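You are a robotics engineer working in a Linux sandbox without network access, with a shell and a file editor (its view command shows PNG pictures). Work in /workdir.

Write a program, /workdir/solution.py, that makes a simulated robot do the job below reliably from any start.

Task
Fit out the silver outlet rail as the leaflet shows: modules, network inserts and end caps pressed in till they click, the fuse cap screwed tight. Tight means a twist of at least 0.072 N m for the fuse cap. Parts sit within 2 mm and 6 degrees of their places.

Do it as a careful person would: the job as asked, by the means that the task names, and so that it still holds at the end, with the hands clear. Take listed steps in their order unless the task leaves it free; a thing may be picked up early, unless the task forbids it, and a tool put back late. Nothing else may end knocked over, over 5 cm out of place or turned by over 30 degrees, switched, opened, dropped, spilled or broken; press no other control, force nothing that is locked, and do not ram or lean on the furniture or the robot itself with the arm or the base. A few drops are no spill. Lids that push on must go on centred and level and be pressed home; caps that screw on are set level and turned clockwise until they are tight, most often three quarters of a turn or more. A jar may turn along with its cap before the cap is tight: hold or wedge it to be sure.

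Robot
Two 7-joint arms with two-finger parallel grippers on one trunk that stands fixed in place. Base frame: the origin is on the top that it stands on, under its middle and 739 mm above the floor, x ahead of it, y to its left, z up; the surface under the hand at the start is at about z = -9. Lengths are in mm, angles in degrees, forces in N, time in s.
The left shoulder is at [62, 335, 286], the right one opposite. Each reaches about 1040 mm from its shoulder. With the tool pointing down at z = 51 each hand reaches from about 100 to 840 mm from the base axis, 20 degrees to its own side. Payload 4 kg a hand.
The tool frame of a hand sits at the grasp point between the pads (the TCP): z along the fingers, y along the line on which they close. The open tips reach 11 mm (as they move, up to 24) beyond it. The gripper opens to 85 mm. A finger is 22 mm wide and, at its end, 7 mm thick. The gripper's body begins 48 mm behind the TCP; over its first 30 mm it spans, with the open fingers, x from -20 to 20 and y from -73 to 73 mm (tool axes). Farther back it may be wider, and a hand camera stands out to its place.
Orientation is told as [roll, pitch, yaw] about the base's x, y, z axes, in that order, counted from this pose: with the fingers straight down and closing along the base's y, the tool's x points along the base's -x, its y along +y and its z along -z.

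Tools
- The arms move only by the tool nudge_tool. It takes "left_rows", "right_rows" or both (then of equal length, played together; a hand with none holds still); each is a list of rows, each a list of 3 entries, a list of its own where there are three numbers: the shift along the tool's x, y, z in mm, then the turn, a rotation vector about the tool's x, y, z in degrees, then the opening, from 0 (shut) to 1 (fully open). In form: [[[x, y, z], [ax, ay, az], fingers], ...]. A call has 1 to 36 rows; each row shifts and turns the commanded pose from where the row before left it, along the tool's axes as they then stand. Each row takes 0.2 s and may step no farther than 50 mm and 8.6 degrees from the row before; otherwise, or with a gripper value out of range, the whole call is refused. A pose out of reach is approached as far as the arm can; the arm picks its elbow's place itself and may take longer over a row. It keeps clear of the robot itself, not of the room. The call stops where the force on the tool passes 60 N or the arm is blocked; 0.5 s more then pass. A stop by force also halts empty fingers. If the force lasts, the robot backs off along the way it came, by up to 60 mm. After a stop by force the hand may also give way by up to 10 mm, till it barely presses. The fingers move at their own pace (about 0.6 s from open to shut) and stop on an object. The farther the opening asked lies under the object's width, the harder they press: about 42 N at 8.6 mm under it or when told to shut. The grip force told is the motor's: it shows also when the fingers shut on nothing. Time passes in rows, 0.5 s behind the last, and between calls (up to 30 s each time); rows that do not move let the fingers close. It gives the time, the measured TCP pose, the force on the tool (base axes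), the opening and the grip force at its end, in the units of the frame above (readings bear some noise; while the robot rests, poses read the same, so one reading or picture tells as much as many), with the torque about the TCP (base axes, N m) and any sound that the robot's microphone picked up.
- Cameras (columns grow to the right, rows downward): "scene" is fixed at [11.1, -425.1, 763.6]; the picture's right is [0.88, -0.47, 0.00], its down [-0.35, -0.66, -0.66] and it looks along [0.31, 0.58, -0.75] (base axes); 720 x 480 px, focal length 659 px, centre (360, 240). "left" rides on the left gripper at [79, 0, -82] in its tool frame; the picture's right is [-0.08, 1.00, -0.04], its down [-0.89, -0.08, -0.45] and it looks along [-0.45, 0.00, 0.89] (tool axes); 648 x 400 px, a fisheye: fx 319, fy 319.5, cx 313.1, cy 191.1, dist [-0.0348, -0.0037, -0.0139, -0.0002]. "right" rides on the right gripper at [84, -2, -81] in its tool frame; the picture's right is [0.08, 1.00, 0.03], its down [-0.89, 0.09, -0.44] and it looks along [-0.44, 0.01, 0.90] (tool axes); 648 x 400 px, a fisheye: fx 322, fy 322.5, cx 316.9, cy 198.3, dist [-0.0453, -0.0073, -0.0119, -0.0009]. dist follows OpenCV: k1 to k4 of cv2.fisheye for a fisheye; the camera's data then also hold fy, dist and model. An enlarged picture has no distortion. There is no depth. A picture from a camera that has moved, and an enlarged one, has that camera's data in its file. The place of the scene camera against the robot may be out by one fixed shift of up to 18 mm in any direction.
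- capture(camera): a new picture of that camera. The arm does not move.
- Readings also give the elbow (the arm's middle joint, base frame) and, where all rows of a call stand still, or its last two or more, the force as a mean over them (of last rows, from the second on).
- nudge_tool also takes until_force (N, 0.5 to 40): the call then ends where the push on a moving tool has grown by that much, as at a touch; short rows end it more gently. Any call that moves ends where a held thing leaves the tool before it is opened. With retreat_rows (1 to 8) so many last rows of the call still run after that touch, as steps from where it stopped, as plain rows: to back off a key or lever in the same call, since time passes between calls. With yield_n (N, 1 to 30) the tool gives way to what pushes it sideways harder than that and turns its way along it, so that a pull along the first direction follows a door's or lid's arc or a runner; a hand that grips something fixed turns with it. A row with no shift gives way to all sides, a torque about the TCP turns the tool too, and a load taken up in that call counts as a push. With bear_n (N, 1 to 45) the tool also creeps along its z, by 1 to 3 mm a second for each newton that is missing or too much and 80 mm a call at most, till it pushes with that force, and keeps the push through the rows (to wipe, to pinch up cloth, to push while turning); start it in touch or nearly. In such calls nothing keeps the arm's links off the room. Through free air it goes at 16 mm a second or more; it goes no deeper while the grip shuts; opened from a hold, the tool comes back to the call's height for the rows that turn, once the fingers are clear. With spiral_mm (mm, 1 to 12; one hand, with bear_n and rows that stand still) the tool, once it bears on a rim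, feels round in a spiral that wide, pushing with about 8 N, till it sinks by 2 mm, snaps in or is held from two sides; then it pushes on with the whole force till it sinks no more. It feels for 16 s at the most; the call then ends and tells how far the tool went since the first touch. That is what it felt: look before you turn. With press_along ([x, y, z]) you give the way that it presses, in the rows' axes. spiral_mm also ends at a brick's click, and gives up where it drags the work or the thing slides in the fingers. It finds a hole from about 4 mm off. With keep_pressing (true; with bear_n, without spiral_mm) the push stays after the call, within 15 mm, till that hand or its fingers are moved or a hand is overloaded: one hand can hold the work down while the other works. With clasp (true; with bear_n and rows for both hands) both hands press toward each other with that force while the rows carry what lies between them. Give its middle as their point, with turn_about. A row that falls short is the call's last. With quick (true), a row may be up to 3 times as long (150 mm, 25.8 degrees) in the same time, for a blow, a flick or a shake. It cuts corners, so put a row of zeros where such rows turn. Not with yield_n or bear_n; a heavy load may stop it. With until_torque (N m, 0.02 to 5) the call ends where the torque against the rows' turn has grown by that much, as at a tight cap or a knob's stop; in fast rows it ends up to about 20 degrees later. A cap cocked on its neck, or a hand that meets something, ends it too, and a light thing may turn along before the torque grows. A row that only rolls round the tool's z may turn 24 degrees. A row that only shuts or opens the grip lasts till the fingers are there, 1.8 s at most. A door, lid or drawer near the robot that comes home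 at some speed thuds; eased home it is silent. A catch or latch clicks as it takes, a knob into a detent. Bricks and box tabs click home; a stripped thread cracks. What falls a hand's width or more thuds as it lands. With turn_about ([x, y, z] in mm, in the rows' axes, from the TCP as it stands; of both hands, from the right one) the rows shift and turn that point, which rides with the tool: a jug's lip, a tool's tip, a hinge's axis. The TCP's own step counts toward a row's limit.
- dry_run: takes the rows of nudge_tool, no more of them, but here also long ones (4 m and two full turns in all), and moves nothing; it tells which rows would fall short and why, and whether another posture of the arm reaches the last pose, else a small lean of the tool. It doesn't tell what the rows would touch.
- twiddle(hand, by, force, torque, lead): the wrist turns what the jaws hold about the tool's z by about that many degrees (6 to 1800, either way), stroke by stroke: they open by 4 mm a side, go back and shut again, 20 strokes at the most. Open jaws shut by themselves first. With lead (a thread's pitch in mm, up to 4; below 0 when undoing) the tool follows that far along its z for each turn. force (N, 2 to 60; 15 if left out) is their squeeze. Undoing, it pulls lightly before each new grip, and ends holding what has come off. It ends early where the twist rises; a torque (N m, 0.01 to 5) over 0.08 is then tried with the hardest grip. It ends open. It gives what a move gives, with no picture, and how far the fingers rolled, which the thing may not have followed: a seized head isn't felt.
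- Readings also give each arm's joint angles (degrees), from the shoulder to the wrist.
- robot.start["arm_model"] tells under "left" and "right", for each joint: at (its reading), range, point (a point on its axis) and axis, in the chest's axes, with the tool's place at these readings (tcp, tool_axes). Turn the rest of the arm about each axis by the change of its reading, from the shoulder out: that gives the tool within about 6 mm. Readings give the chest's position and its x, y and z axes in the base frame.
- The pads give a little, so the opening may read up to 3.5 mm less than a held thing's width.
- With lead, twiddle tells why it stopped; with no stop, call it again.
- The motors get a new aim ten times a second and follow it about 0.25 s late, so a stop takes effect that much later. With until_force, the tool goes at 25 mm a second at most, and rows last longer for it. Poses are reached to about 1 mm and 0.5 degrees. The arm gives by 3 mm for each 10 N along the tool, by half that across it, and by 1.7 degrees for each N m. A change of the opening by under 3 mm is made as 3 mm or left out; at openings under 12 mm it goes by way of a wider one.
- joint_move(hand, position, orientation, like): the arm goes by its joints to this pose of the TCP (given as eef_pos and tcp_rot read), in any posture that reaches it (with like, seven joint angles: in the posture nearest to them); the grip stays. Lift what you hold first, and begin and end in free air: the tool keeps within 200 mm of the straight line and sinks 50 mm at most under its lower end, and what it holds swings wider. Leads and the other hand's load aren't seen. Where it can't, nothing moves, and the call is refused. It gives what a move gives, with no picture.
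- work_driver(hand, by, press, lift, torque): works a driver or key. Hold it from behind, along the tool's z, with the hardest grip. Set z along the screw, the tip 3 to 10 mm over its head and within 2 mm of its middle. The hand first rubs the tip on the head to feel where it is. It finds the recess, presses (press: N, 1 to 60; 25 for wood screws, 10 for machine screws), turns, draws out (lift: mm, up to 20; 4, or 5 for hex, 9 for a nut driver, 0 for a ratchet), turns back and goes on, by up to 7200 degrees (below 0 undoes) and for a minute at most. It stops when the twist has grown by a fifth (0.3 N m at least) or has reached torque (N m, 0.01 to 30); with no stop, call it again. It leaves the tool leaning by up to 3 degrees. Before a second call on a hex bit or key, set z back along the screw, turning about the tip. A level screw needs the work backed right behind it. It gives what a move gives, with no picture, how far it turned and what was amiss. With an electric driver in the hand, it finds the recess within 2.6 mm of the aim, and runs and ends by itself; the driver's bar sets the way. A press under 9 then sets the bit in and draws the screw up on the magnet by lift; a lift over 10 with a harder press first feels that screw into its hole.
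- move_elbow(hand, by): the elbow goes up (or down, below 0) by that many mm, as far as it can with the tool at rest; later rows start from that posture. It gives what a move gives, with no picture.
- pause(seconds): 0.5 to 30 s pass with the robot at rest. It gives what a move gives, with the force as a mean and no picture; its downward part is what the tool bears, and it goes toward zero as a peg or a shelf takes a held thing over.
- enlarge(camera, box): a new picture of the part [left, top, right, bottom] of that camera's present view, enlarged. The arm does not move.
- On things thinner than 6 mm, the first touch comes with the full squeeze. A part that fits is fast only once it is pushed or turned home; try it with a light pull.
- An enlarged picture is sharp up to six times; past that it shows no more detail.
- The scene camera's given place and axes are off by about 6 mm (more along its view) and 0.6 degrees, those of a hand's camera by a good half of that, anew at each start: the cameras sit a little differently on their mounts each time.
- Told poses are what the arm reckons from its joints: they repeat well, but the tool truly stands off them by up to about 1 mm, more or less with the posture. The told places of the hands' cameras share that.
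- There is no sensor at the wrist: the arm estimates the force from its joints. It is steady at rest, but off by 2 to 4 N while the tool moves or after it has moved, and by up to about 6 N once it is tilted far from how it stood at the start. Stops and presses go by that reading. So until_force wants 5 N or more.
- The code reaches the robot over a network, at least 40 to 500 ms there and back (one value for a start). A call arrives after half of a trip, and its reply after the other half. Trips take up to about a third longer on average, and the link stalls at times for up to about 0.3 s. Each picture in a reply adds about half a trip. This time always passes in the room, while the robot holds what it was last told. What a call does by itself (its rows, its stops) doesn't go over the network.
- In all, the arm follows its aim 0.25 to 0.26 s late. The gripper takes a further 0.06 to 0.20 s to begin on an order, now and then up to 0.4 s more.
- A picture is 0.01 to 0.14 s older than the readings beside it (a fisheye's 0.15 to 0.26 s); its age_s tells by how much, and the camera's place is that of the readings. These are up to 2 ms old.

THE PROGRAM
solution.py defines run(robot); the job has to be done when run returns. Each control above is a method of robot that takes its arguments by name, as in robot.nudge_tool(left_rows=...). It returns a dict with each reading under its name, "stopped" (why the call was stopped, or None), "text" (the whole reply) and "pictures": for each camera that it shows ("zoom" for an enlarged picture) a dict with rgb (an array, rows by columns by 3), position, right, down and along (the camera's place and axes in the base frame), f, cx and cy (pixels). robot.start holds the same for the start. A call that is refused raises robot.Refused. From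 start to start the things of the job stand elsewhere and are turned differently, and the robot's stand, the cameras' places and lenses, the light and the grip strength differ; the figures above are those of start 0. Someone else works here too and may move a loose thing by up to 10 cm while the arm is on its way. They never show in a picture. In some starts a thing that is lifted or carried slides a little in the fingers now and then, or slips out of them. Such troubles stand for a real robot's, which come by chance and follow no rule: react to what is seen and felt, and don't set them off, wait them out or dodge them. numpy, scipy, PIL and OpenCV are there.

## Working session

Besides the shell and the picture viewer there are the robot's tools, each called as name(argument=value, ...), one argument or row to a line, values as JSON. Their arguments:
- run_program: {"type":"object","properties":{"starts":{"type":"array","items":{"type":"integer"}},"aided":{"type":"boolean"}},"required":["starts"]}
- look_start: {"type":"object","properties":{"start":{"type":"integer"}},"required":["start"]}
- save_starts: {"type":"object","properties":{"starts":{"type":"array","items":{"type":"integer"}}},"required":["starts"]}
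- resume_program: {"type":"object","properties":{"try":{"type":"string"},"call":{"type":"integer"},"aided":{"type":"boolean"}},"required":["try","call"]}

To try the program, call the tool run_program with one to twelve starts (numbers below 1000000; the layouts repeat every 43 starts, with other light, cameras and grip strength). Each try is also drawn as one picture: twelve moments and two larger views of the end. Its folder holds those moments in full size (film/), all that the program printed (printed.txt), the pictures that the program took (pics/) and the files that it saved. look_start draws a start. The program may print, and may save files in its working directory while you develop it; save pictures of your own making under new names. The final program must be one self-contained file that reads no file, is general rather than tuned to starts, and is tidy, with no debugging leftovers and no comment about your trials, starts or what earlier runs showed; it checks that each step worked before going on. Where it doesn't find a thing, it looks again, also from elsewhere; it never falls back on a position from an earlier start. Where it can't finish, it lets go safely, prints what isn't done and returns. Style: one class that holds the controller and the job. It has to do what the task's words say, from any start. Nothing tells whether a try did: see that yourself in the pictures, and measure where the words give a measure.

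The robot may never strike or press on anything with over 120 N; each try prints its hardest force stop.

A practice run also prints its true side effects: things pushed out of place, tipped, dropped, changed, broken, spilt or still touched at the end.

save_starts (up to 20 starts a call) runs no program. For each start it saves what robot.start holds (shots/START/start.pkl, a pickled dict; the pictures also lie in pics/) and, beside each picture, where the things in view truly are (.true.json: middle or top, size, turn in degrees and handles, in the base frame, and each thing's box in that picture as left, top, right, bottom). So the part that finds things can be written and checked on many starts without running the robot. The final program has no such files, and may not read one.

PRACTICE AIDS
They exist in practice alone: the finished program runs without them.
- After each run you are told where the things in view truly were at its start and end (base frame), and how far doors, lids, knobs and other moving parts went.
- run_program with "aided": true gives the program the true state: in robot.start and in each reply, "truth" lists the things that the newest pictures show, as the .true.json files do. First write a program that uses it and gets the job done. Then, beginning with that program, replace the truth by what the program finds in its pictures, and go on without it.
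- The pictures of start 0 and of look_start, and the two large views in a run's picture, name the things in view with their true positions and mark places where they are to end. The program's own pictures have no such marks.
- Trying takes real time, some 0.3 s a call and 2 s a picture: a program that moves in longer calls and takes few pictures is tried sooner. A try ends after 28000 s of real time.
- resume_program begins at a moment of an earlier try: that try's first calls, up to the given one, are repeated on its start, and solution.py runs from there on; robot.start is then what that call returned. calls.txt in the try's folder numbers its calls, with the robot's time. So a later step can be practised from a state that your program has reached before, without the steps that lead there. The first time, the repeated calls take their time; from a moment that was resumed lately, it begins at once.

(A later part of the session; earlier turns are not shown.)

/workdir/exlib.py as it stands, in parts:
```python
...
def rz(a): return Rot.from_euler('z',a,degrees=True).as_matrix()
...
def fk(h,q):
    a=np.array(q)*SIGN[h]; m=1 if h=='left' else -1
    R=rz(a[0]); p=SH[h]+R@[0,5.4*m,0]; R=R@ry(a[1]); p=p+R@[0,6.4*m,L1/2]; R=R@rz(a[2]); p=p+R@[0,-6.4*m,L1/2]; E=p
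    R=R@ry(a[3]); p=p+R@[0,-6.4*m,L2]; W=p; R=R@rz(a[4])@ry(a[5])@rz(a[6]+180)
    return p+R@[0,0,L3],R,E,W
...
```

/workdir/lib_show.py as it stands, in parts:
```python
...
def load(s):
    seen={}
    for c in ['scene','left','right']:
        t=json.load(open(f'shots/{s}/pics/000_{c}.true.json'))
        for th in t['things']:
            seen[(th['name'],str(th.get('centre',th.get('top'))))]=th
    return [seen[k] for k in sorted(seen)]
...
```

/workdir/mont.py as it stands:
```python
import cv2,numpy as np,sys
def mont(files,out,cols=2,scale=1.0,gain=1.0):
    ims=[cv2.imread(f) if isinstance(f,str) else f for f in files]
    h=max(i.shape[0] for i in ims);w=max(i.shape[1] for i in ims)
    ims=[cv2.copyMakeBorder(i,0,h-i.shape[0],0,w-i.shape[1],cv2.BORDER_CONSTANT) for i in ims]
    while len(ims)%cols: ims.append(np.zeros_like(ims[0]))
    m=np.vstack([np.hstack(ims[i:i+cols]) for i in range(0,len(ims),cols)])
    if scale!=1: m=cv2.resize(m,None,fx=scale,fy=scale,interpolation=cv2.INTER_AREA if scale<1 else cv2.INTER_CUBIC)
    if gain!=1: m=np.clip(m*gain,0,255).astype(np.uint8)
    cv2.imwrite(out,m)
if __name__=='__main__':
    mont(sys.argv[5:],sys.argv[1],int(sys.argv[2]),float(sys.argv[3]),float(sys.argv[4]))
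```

```bash
cd /workdir; grep -c . runs/009_start2/printed.txt; grep -E "stopped|refused" runs/009_start2/printed.txt | cut -c1-30,130-420 | head -5; grep refused runs/009_start*/printed.txt | head; python3 -c "
from exlib import *
for s in (2,15):
  S=pickle.load(open(f'runs/009_start{s}/shots.pkl','rb')); T=S.pop()
  bd=[t for t in T if 'board' in t['name']][0]; C=np.array(bd['centre']); C[2]=bd['foot_top_z'][0]; Rb=rz(bd['yaw'])
  for h,p,r in S:
    _,_,E,W=fk(h,r[h+'_joint angles']); e=(E-C)@Rb; w=(W-C)@Rb
    l=[k for k in r if 'leant' in k and h in k]
    if e[2]>630: print(s,h,e.round(),w.round(),l)
"
```

```text
77
jm dt 4.0 dq 80 qerr [ 60.   6 [-0.1, -11.0, 47.7] F [-1.8, -1.6, 0.3] T [0.1, -0.16, 0.24] op 85.1 0.1 ['the left upper arm leant on something, up to 109 N', 'hardest press of base, trunk or arm so far: 101 N', 'stops so far: 1', 'stopped (left hand): the arm was blocked (upper arm on something outside); the commanded 
jm dt 1.4 dq 15 qerr [13.  2. 1.4, 47.6] F [-1.4, -0.5, -0.5] T [0.02, 0.05, 0.32] op 85.1 0.1 ['the left upper arm leant on something, up to 57 N', 'hardest press of base, trunk or arm so far: 101 N', 'stops so far: 2', 'stopped (left hand): the arm was blocked (upper arm on something outside); the commanded pose is no
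jm dt 1.5 dq 60 qerr [ 60.  17 [0.1, -11.4, 47.0] F [-0.2, -0.9, -0.2] T [0.28, -0.04, 0.28] op 85.1 0.0 ['the left upper arm leant on something, up to 66 N', 'hardest press of base, trunk or arm so far: 101 N', 'stops so far: 3', 'stopped (left hand): the arm was blocked (upper arm on something outside); the commanded 
jm dt 1.3 dq 20 qerr [ 20.   957.9, 136.7] [0.4, -11.4, 46.5] F [-0.6, -0.4, 0.1] T [0.21, 0.0, 0.26] op 85.1 0.1 ['the left upper arm leant on something, up to 63 N', 'hardest press of base, trunk or arm so far: 101 N', 'stops so far: 4', 'stopped (left hand): the arm was blocked (upper arm on something outside); the c
jm dt 1.5 dq 46 qerr [ 46.   9 [0.6, -11.4, 45.9] F [-0.5, -0.1, -0.3] T [0.19, -0.01, 0.19] op 85.1 0.1 ['the left upper arm leant on something, up to 66 N', 'hardest press of base, trunk or arm so far: 101 N', 'stops so far: 5', 'stopped (left hand): the arm was blocked (upper arm on something outside); the commanded 
runs/009_start15/printed.txt:refused [ 292.9948076  -268.46961909  136.60127571] it found no way there; nothing moved
runs/009_start2/printed.txt:refused [203.44643499 258.88112746 146.60127571] it found no way there; nothing moved
2 left [-147. -121.  678.] [  65. -156.  450.] []
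2 left [ -51. -125.  643.] [ 194. -158.  449.] []
2 left [-110.  -75.  650.] [125. -36. 446.] ['the left upper arm leant on something, up to 109 N']
2 left [-119.  -71.  651.] [112. -20. 444.] ['the left upper arm leant on something, up to 57 N']
2 left [-119.  -71.  651.] [111. -22. 442.] ['the left upper arm leant on something, up to 66 N']
2 left [-119.  -71.  651.] [110. -24. 440.] ['the left upper arm leant on something, up to 63 N']
2 left [-119.  -71.  651.] [109. -25. 439.] ['the left upper arm leant on something, up to 66 N']
2 left [-119.  -71.  651.] [107. -25. 437.] ['the left upper arm leant on something, up to 61 N']
2 left [-120.  -73.  653.] [107. -31. 439.] ['the left upper arm leant on something, up to 80 N']
2 left [-229.   -7.  636.] [-59. 158. 430.] ['the left forearm leant on something, up to 247 N']
2 left [-228.   -5.  635.] [-63. 151. 418.] ['the left forearm leant on something, up to 100 N']
2 left [-181.  -19.  639.] [  5. 112. 423.] ['the left upper arm leant on something, up to 88 N']
2 left [-246.   -8.  637.] [-107.  184.  431.] []
2 left [-251.   -7.  636.] [-113.  177.  422.] ['the left forearm leant on something, up to 55 N']
2 left [-248.   -6.  635.] [-108.  165.  411.] ['the left forearm leant on something, up to 66 N']
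2 left [-217.   -7.  636.] [-53. 134. 408.] ['the left forearm leant on something, up to 98 N']
2 left [-231.   -7.  636.] [-77. 184. 440.] []
2 left [-260.  -14.  641.] [-124.  185.  439.] ['the left forearm leant on something, up to 75 N']
2 left [-260.   -7.  636.] [-126.  184.  426.] ['the left forearm leant on something, up to 73 N']
2 left [-258.   -6.  635.] [-125.  176.  416.] ['the left forearm leant on something, up to 94 N']
2 left [-323.  -27.  639.] [-248.  197.  432.] []
2 left [-310.  -25.  641.] [-215.  191.  433.] ['the left forearm leant on something, up to 125 N']
2 left [-310.  -25.  642.] [-218.  191.  433.] ['the left forearm leant on something, up to 72 N']
2 left [-308.  -25.  641.] [-218.  191.  432.] ['the left forearm leant on something, up to 109 N']
2 left [-309.  -25.  641.] [-220.  192.  432.] ['the left forearm leant on something, up to 73 N']
2 left [-307.  -24.  641.] [-220.  191.  430.] ['the left forearm leant on something, up to 91 N']
2 left [-307.  -25.  642.] [-223.  192.  430.] ['the left forearm leant on something, up to 75 N']
2 right [ 297. -181.  662.] [  65. -156.  451.] []
2 right [ 338. -102.  630.] [140.  38. 430.] []
2 right [ 357. -137.  655.] [163. -31. 432.] []
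2 right [ 284. -128.  631.] [ 53. -16. 450.] []
2 right [ 291. -126.  632.] [ 65.  -5. 450.] []
2 right [ 383. -142.  660.] [194.  -4. 450.] []
2 right [ 315. -173.  663.] [  88. -132.  450.] []
2 right [ 353. -265.  697.] [ 215. -131.  449.] []
2 right [ 320. -184.  669.] [203.  -8. 436.] []
2 right [ 286. -130.  633.] [158.  83. 440.] []
2 right [ 287. -204.  667.] [138. -47. 439.] []
2 right [ 323. -146.  653.] [220.  58. 437.] []
2 right [ 426. -116.  647.] [290.  65. 430.] []
2 right [ 448. -162.  669.] [314.  -6. 432.] []
15 left [-311.  -79.  664.] [-333.  226.  591.] ['the left forearm leant on something, up to 68 N']
15 left [-372.  -99.  683.] [-320.  205.  622.] ['the left forearm leant on something, up to 50 N']
15 left [-429.  -98.  697.] [-309.  180.  614.] ['the left forearm leant on something, up to 51 N']
15 left [-437.  -94.  699.] [-304.  174.  602.] ['the left forearm leant on something, up to 60 N']
15 left [-457.  -90.  702.] [-298.  160.  598.] ['the left forearm leant on something, up to 56 N']
15 left [-463.  -89.  703.] [-293.  155.  602.] ['the left forearm leant on something, up to 62 N']
15 left [-464.  -89.  703.] [-291.  153.  601.] ['the left forearm leant on something, up to 59 N']
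15 left [-468.  -87.  704.] [-289.  149.  600.] ['the left forearm leant on something, up to 67 N']
15 left [-470.  -87.  704.] [-288.  147.  600.] ['the left forearm leant on something, up to 48 N']
15 left [-471.  -87.  704.] [-288.  147.  600.] ['the left forearm leant on something, up to 50 N']
15 left [-471.  -87.  704.] [-287.  146.  600.] ['the left forearm leant on something, up to 44 N']
15 left [-472.  -87.  704.] [-285.  142.  599.] ['the left upper arm leant on something, up to 30 N']
15 left [-473.  -87.  704.] [-284.  141.  600.] ['the left upper arm leant on something, up to 25 N']
15 left [-474.  -87.  704.] [-283.  140.  600.] ['the left upper arm leant on something, up to 36 N']
15 left [-474.  -87.  704.] [-283.  139.  600.] ['the left forearm leant on something, up to 40 N']
15 left [-474.  -87.  704.] [-282.  139.  600.] ['the left forearm leant on something, up to 33 N']
15 left [-475.  -88.  704.] [-282.  138.  600.] ['the left forearm leant on something, up to 37 N']
15 left [-482.  -88.  704.] [-278.  127.  598.] ['the left upper arm leant on something, up to 65 N']
15 left [-482.  -88.  704.] [-277.  126.  599.] ['the left upper arm leant on something, up to 34 N']
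15 left [-482.  -89.  704.] [-276.  125.  600.] ['the left forearm leant on something, up to 54 N']
15 left [-487.  -89.  704.] [-276.  118.  596.] ['the left upper arm leant on something, up to 64 N']
15 left [-487.  -89.  704.] [-279.  119.  593.] ['the left upper arm leant on something, up to 62 N']
15 left [-491.  -89.  704.] [-278.  114.  594.] ['the left upper arm leant on something, up to 65 N']
15 left [-493.  -89.  704.] [-277.  112.  597.] ['the left upper arm leant on something, up to 57 N']
15 left [-488.  -98.  702.] [-275.  108.  597.] ['the left upper arm leant on something, up to 89 N']
15 left [-501.  -90.  704.] [-270.   93.  593.] ['the left upper arm leant on something, up to 56 N']
15 left [-505.  -91.  704.] [-267.   84.  595.] ['the left upper arm leant on something, up to 84 N']
15 left [-508.  -91.  704.] [-265.   80.  600.] ['the left upper arm leant on something, up to 64 N']
15 left [-505. -101.  701.] [-263.   70.  595.] ['the left upper arm leant on something, up to 64 N']
15 left [-511.  -92.  703.] [-261.   65.  596.] ['the left upper arm leant on something, up to 68 N']
15 left [-514.  -92.  703.] [-260.   61.  598.] ['the left upper arm leant on something, up to 63 N']
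15 left [-516.  -91.  703.] [-260.   57.  597.] ['the left upper arm leant on something, up to 61 N']
15 right [  21. -185.  686.] [-182. -149.  448.] []
15 right [ 107. -226.  701.] [ -64. -150.  448.] []
15 right [ 145. -205.  690.] [ 29. -62. 435.] []
15 right [ 120. -149.  671.] [ -5.  20. 438.] []
15 right [ 151. -113.  646.] [ 67.  98. 428.] []
15 right [ 176. -228.  689.] [109. -62. 431.] []
15 right [ 192. -297.  697.] [ 180. -133.  429.] []
15 right [ 182. -174.  669.] [123.  21. 430.] []
15 right [   7. -130.  659.] [-192.   -9.  448.] []
15 right [  83. -155.  677.] [-76.  -9. 448.] []
15 right [ 143. -189.  685.] [ 41.  -8. 449.] []
15 right [ 124. -119.  654.] [ 17.  79. 434.] []
15 right [ 163. -133.  654.] [ 97.  79. 431.] []
15 right [ 198. -190.  671.] [168.   8. 429.] []
15 right [  90. -158.  678.] [-53.   3. 448.] []
15 right [ 150. -189.  683.] [ 64.   2. 449.] []
15 right [ 195. -210.  679.] [181.   3. 448.] []
15 right [ 187. -136.  649.] [157.  91. 434.] []
15 right [ 223. -144.  640.] [238.  91. 432.] []
15 right [ 252. -195.  650.] [308.  20. 428.] []
15 right [  55. -274.  711.] [ -29. -123.  448.] []
15 right [ 185. -310.  700.] [ 204. -122.  448.] []
15 right [ 211. -231.  679.] [180. -36. 435.] []
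15 right [ 192. -167.  663.] [145.  46. 437.] []
15 right [ 225. -233.  674.] [260. -37. 431.] []
15 right [ 247. -283.  675.] [ 331. -107.  428.] []
15 right [ 244. -177.  646.] [274.  48. 429.] []
```

```bash
cd /workdir && python3 -c "
from exlib import *; from mont import mont
for s in (2,15):
  S=pickle.load(open(f'runs/009_start{s}/shots.pkl','rb')); T=S.pop(); out=[]
  for i,(h,p,r) in enumerate(S):
    if h=='right':
      im=p['rgb'][...,::-1].copy(); cv2.putText(im,str(i),(5,50),0,1.5,(0,0,255),3); out.append(im)
  mont(out,f'v/a{s}.png',8,0.36,1.2)
"
```

```text
(no output)
```

View /workdir/v/a15.png

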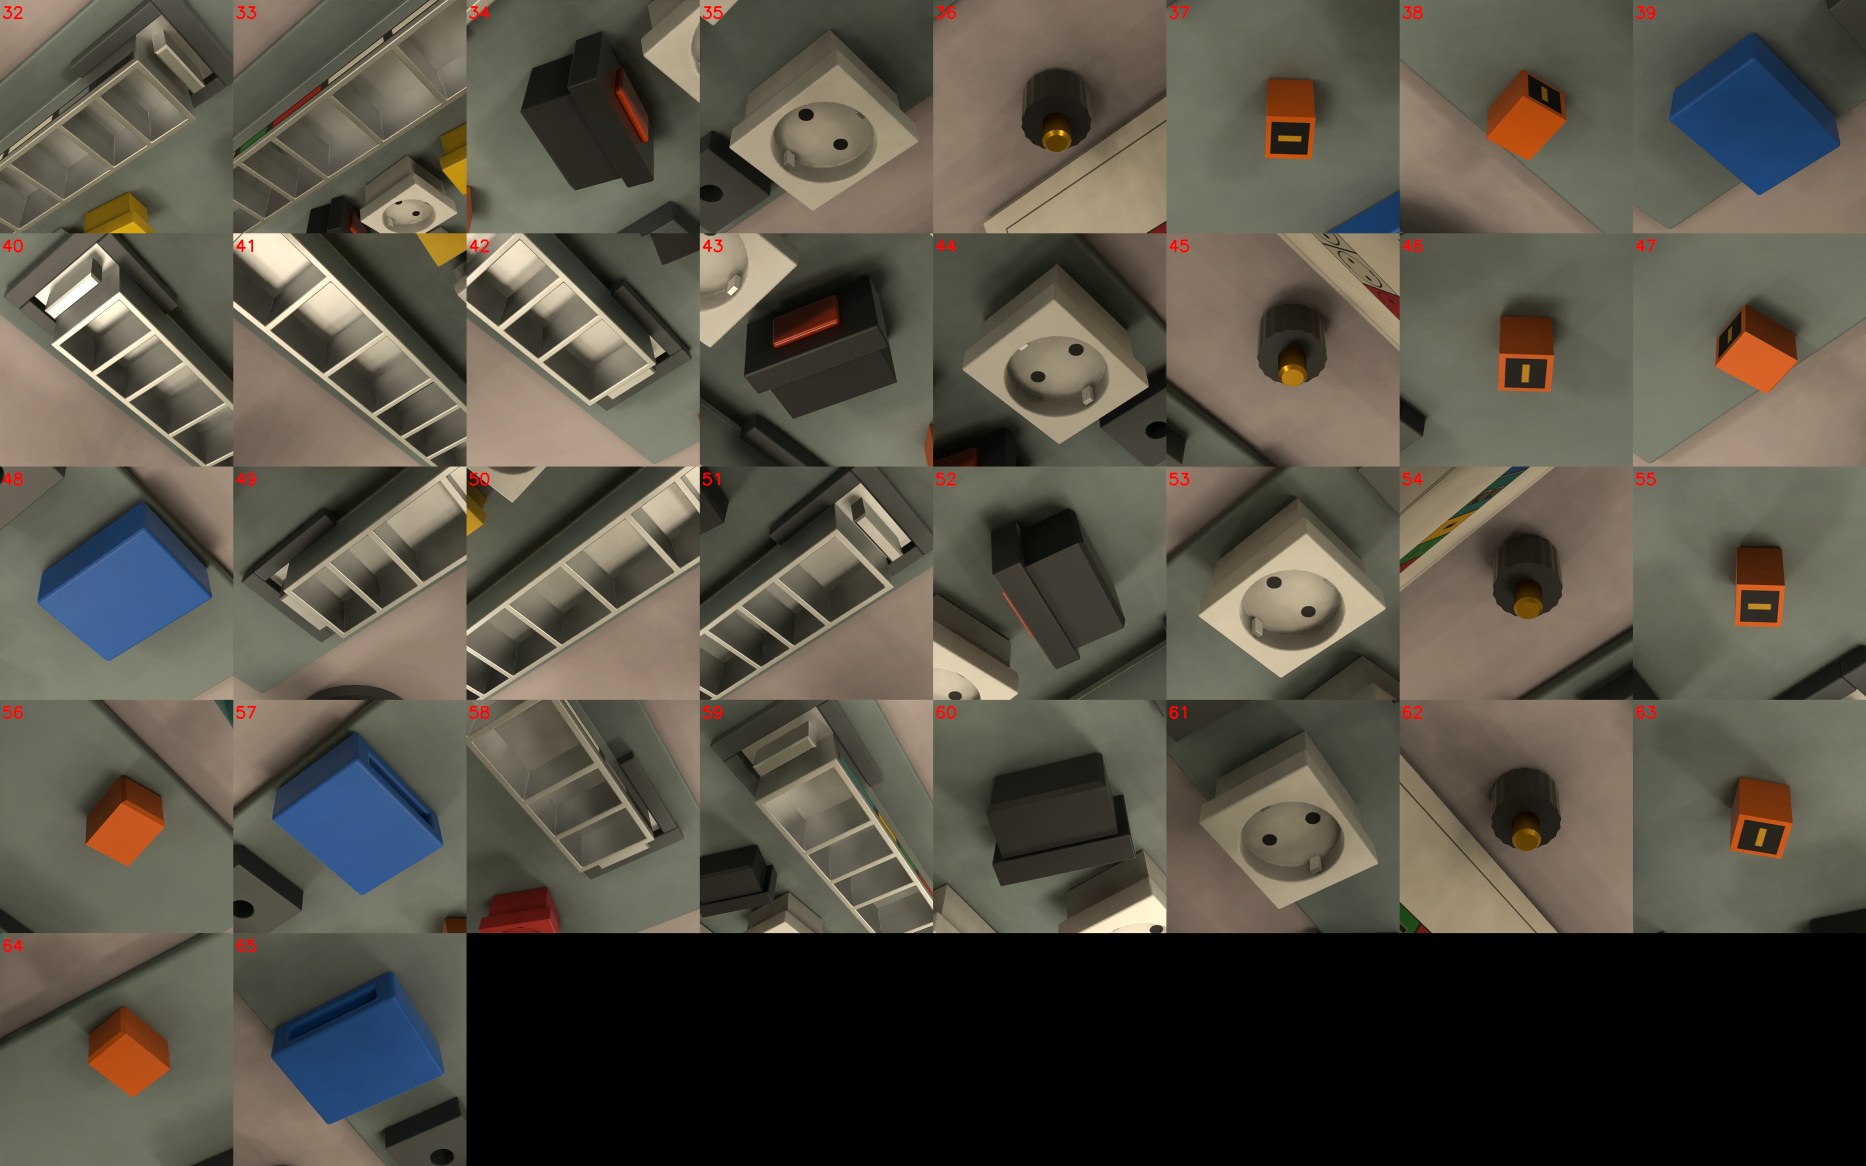

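```bash
cd /workdir && python3 -c "
from exlib import *; from lib_show import load
from collections import defaultdict
D=defaultdict(list); off=[]; zz=[]; ext=[]
for s in range(43):
    T=load(s); b=[t for t in T if 'board' in t['name']][0]; k=b['size'][0]/540; Rb=rz(b['yaw'])
    for t in T:
        if 'size' in t: D[t['name']].append(np.array(t['size'])/k)
        if t['name']=='outlet rail': off.append(np.r_[(np.array(t['centre'])-b['centre'])@Rb/k,(t['foot_top_z'][0]-b['foot_top_z'][0])/k])
        if any(w in t['name'] for w in ('module','cap','insert')): ext.append(np.r_[(np.array(t['centre'])-b['centre'])@Rb,t['centre']])
for n in D: print(n,np.mean(D[n],0).round(2),np.std(D[n],0).round(2),len(D[n]))
print(np.mean(off,0),np.std(off,0)); print(np.min(ext,0).round(),np.max(ext,0).round())
from mont import mont
out=[]
S=pickle.load(open(f'runs/009_start15/shots.pkl','rb'))
for i in (65,64,52,35,36,40): out.append(S[i][1]['rgb'][...,::-1])
out[1]=cv2.resize(out[1][160:484,160:484],(648,648)); out[4]=cv2.resize(out[4][150:474,170:494],(648,648))
mont(out,'v/a.png',3,1,1.5)
"
```

```text
black switch module [29.36 52.07 35.98] [0.3  0.27 0.29] 43
blue end cap [18.43 52.07 40.93] [0.26 0.27 0.28] 86
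fuse cap [22.94 22.94 26.73] [0.32 0.32 0.27] 43
green charger module [29.36 52.07 33.01] [0.3  0.27 0.28] 43
grey fuse module [29.36 52.07 33.01] [0.3  0.27 0.28] 43
network insert [15.04 17.04 21.5 ] [0.29 0.29 0.24] 86
outlet kit board [540.   260.08  18.04] [0.  0.3 0.3] 43
outlet rail [341.9   52.06  34.13] [0.3  0.32 0.24] 11
outlet rail leaflet [420.35 193.16 265.22] [19.15  8.8  12.08] 42
red backup module [44.41 52.07 33.01] [0.29 0.27 0.28] 43
teal data module [44.41 52.07 33.01] [0.29 0.27 0.28] 43
white mains module [44.41 52.07 33.01] [0.29 0.27 0.28] 86
yellow video module [29.36 52.07 33.01] [0.3  0.27 0.28] 43
[ -0.27411104 -75.15803069  14.21753412   5.85625095] [0.38278884 0.41236835 0.27321583 0.37891166]
[-314. -110.   -2.  174. -499.   -1.] [286. 184.  18. 549. 412.  27.]
```

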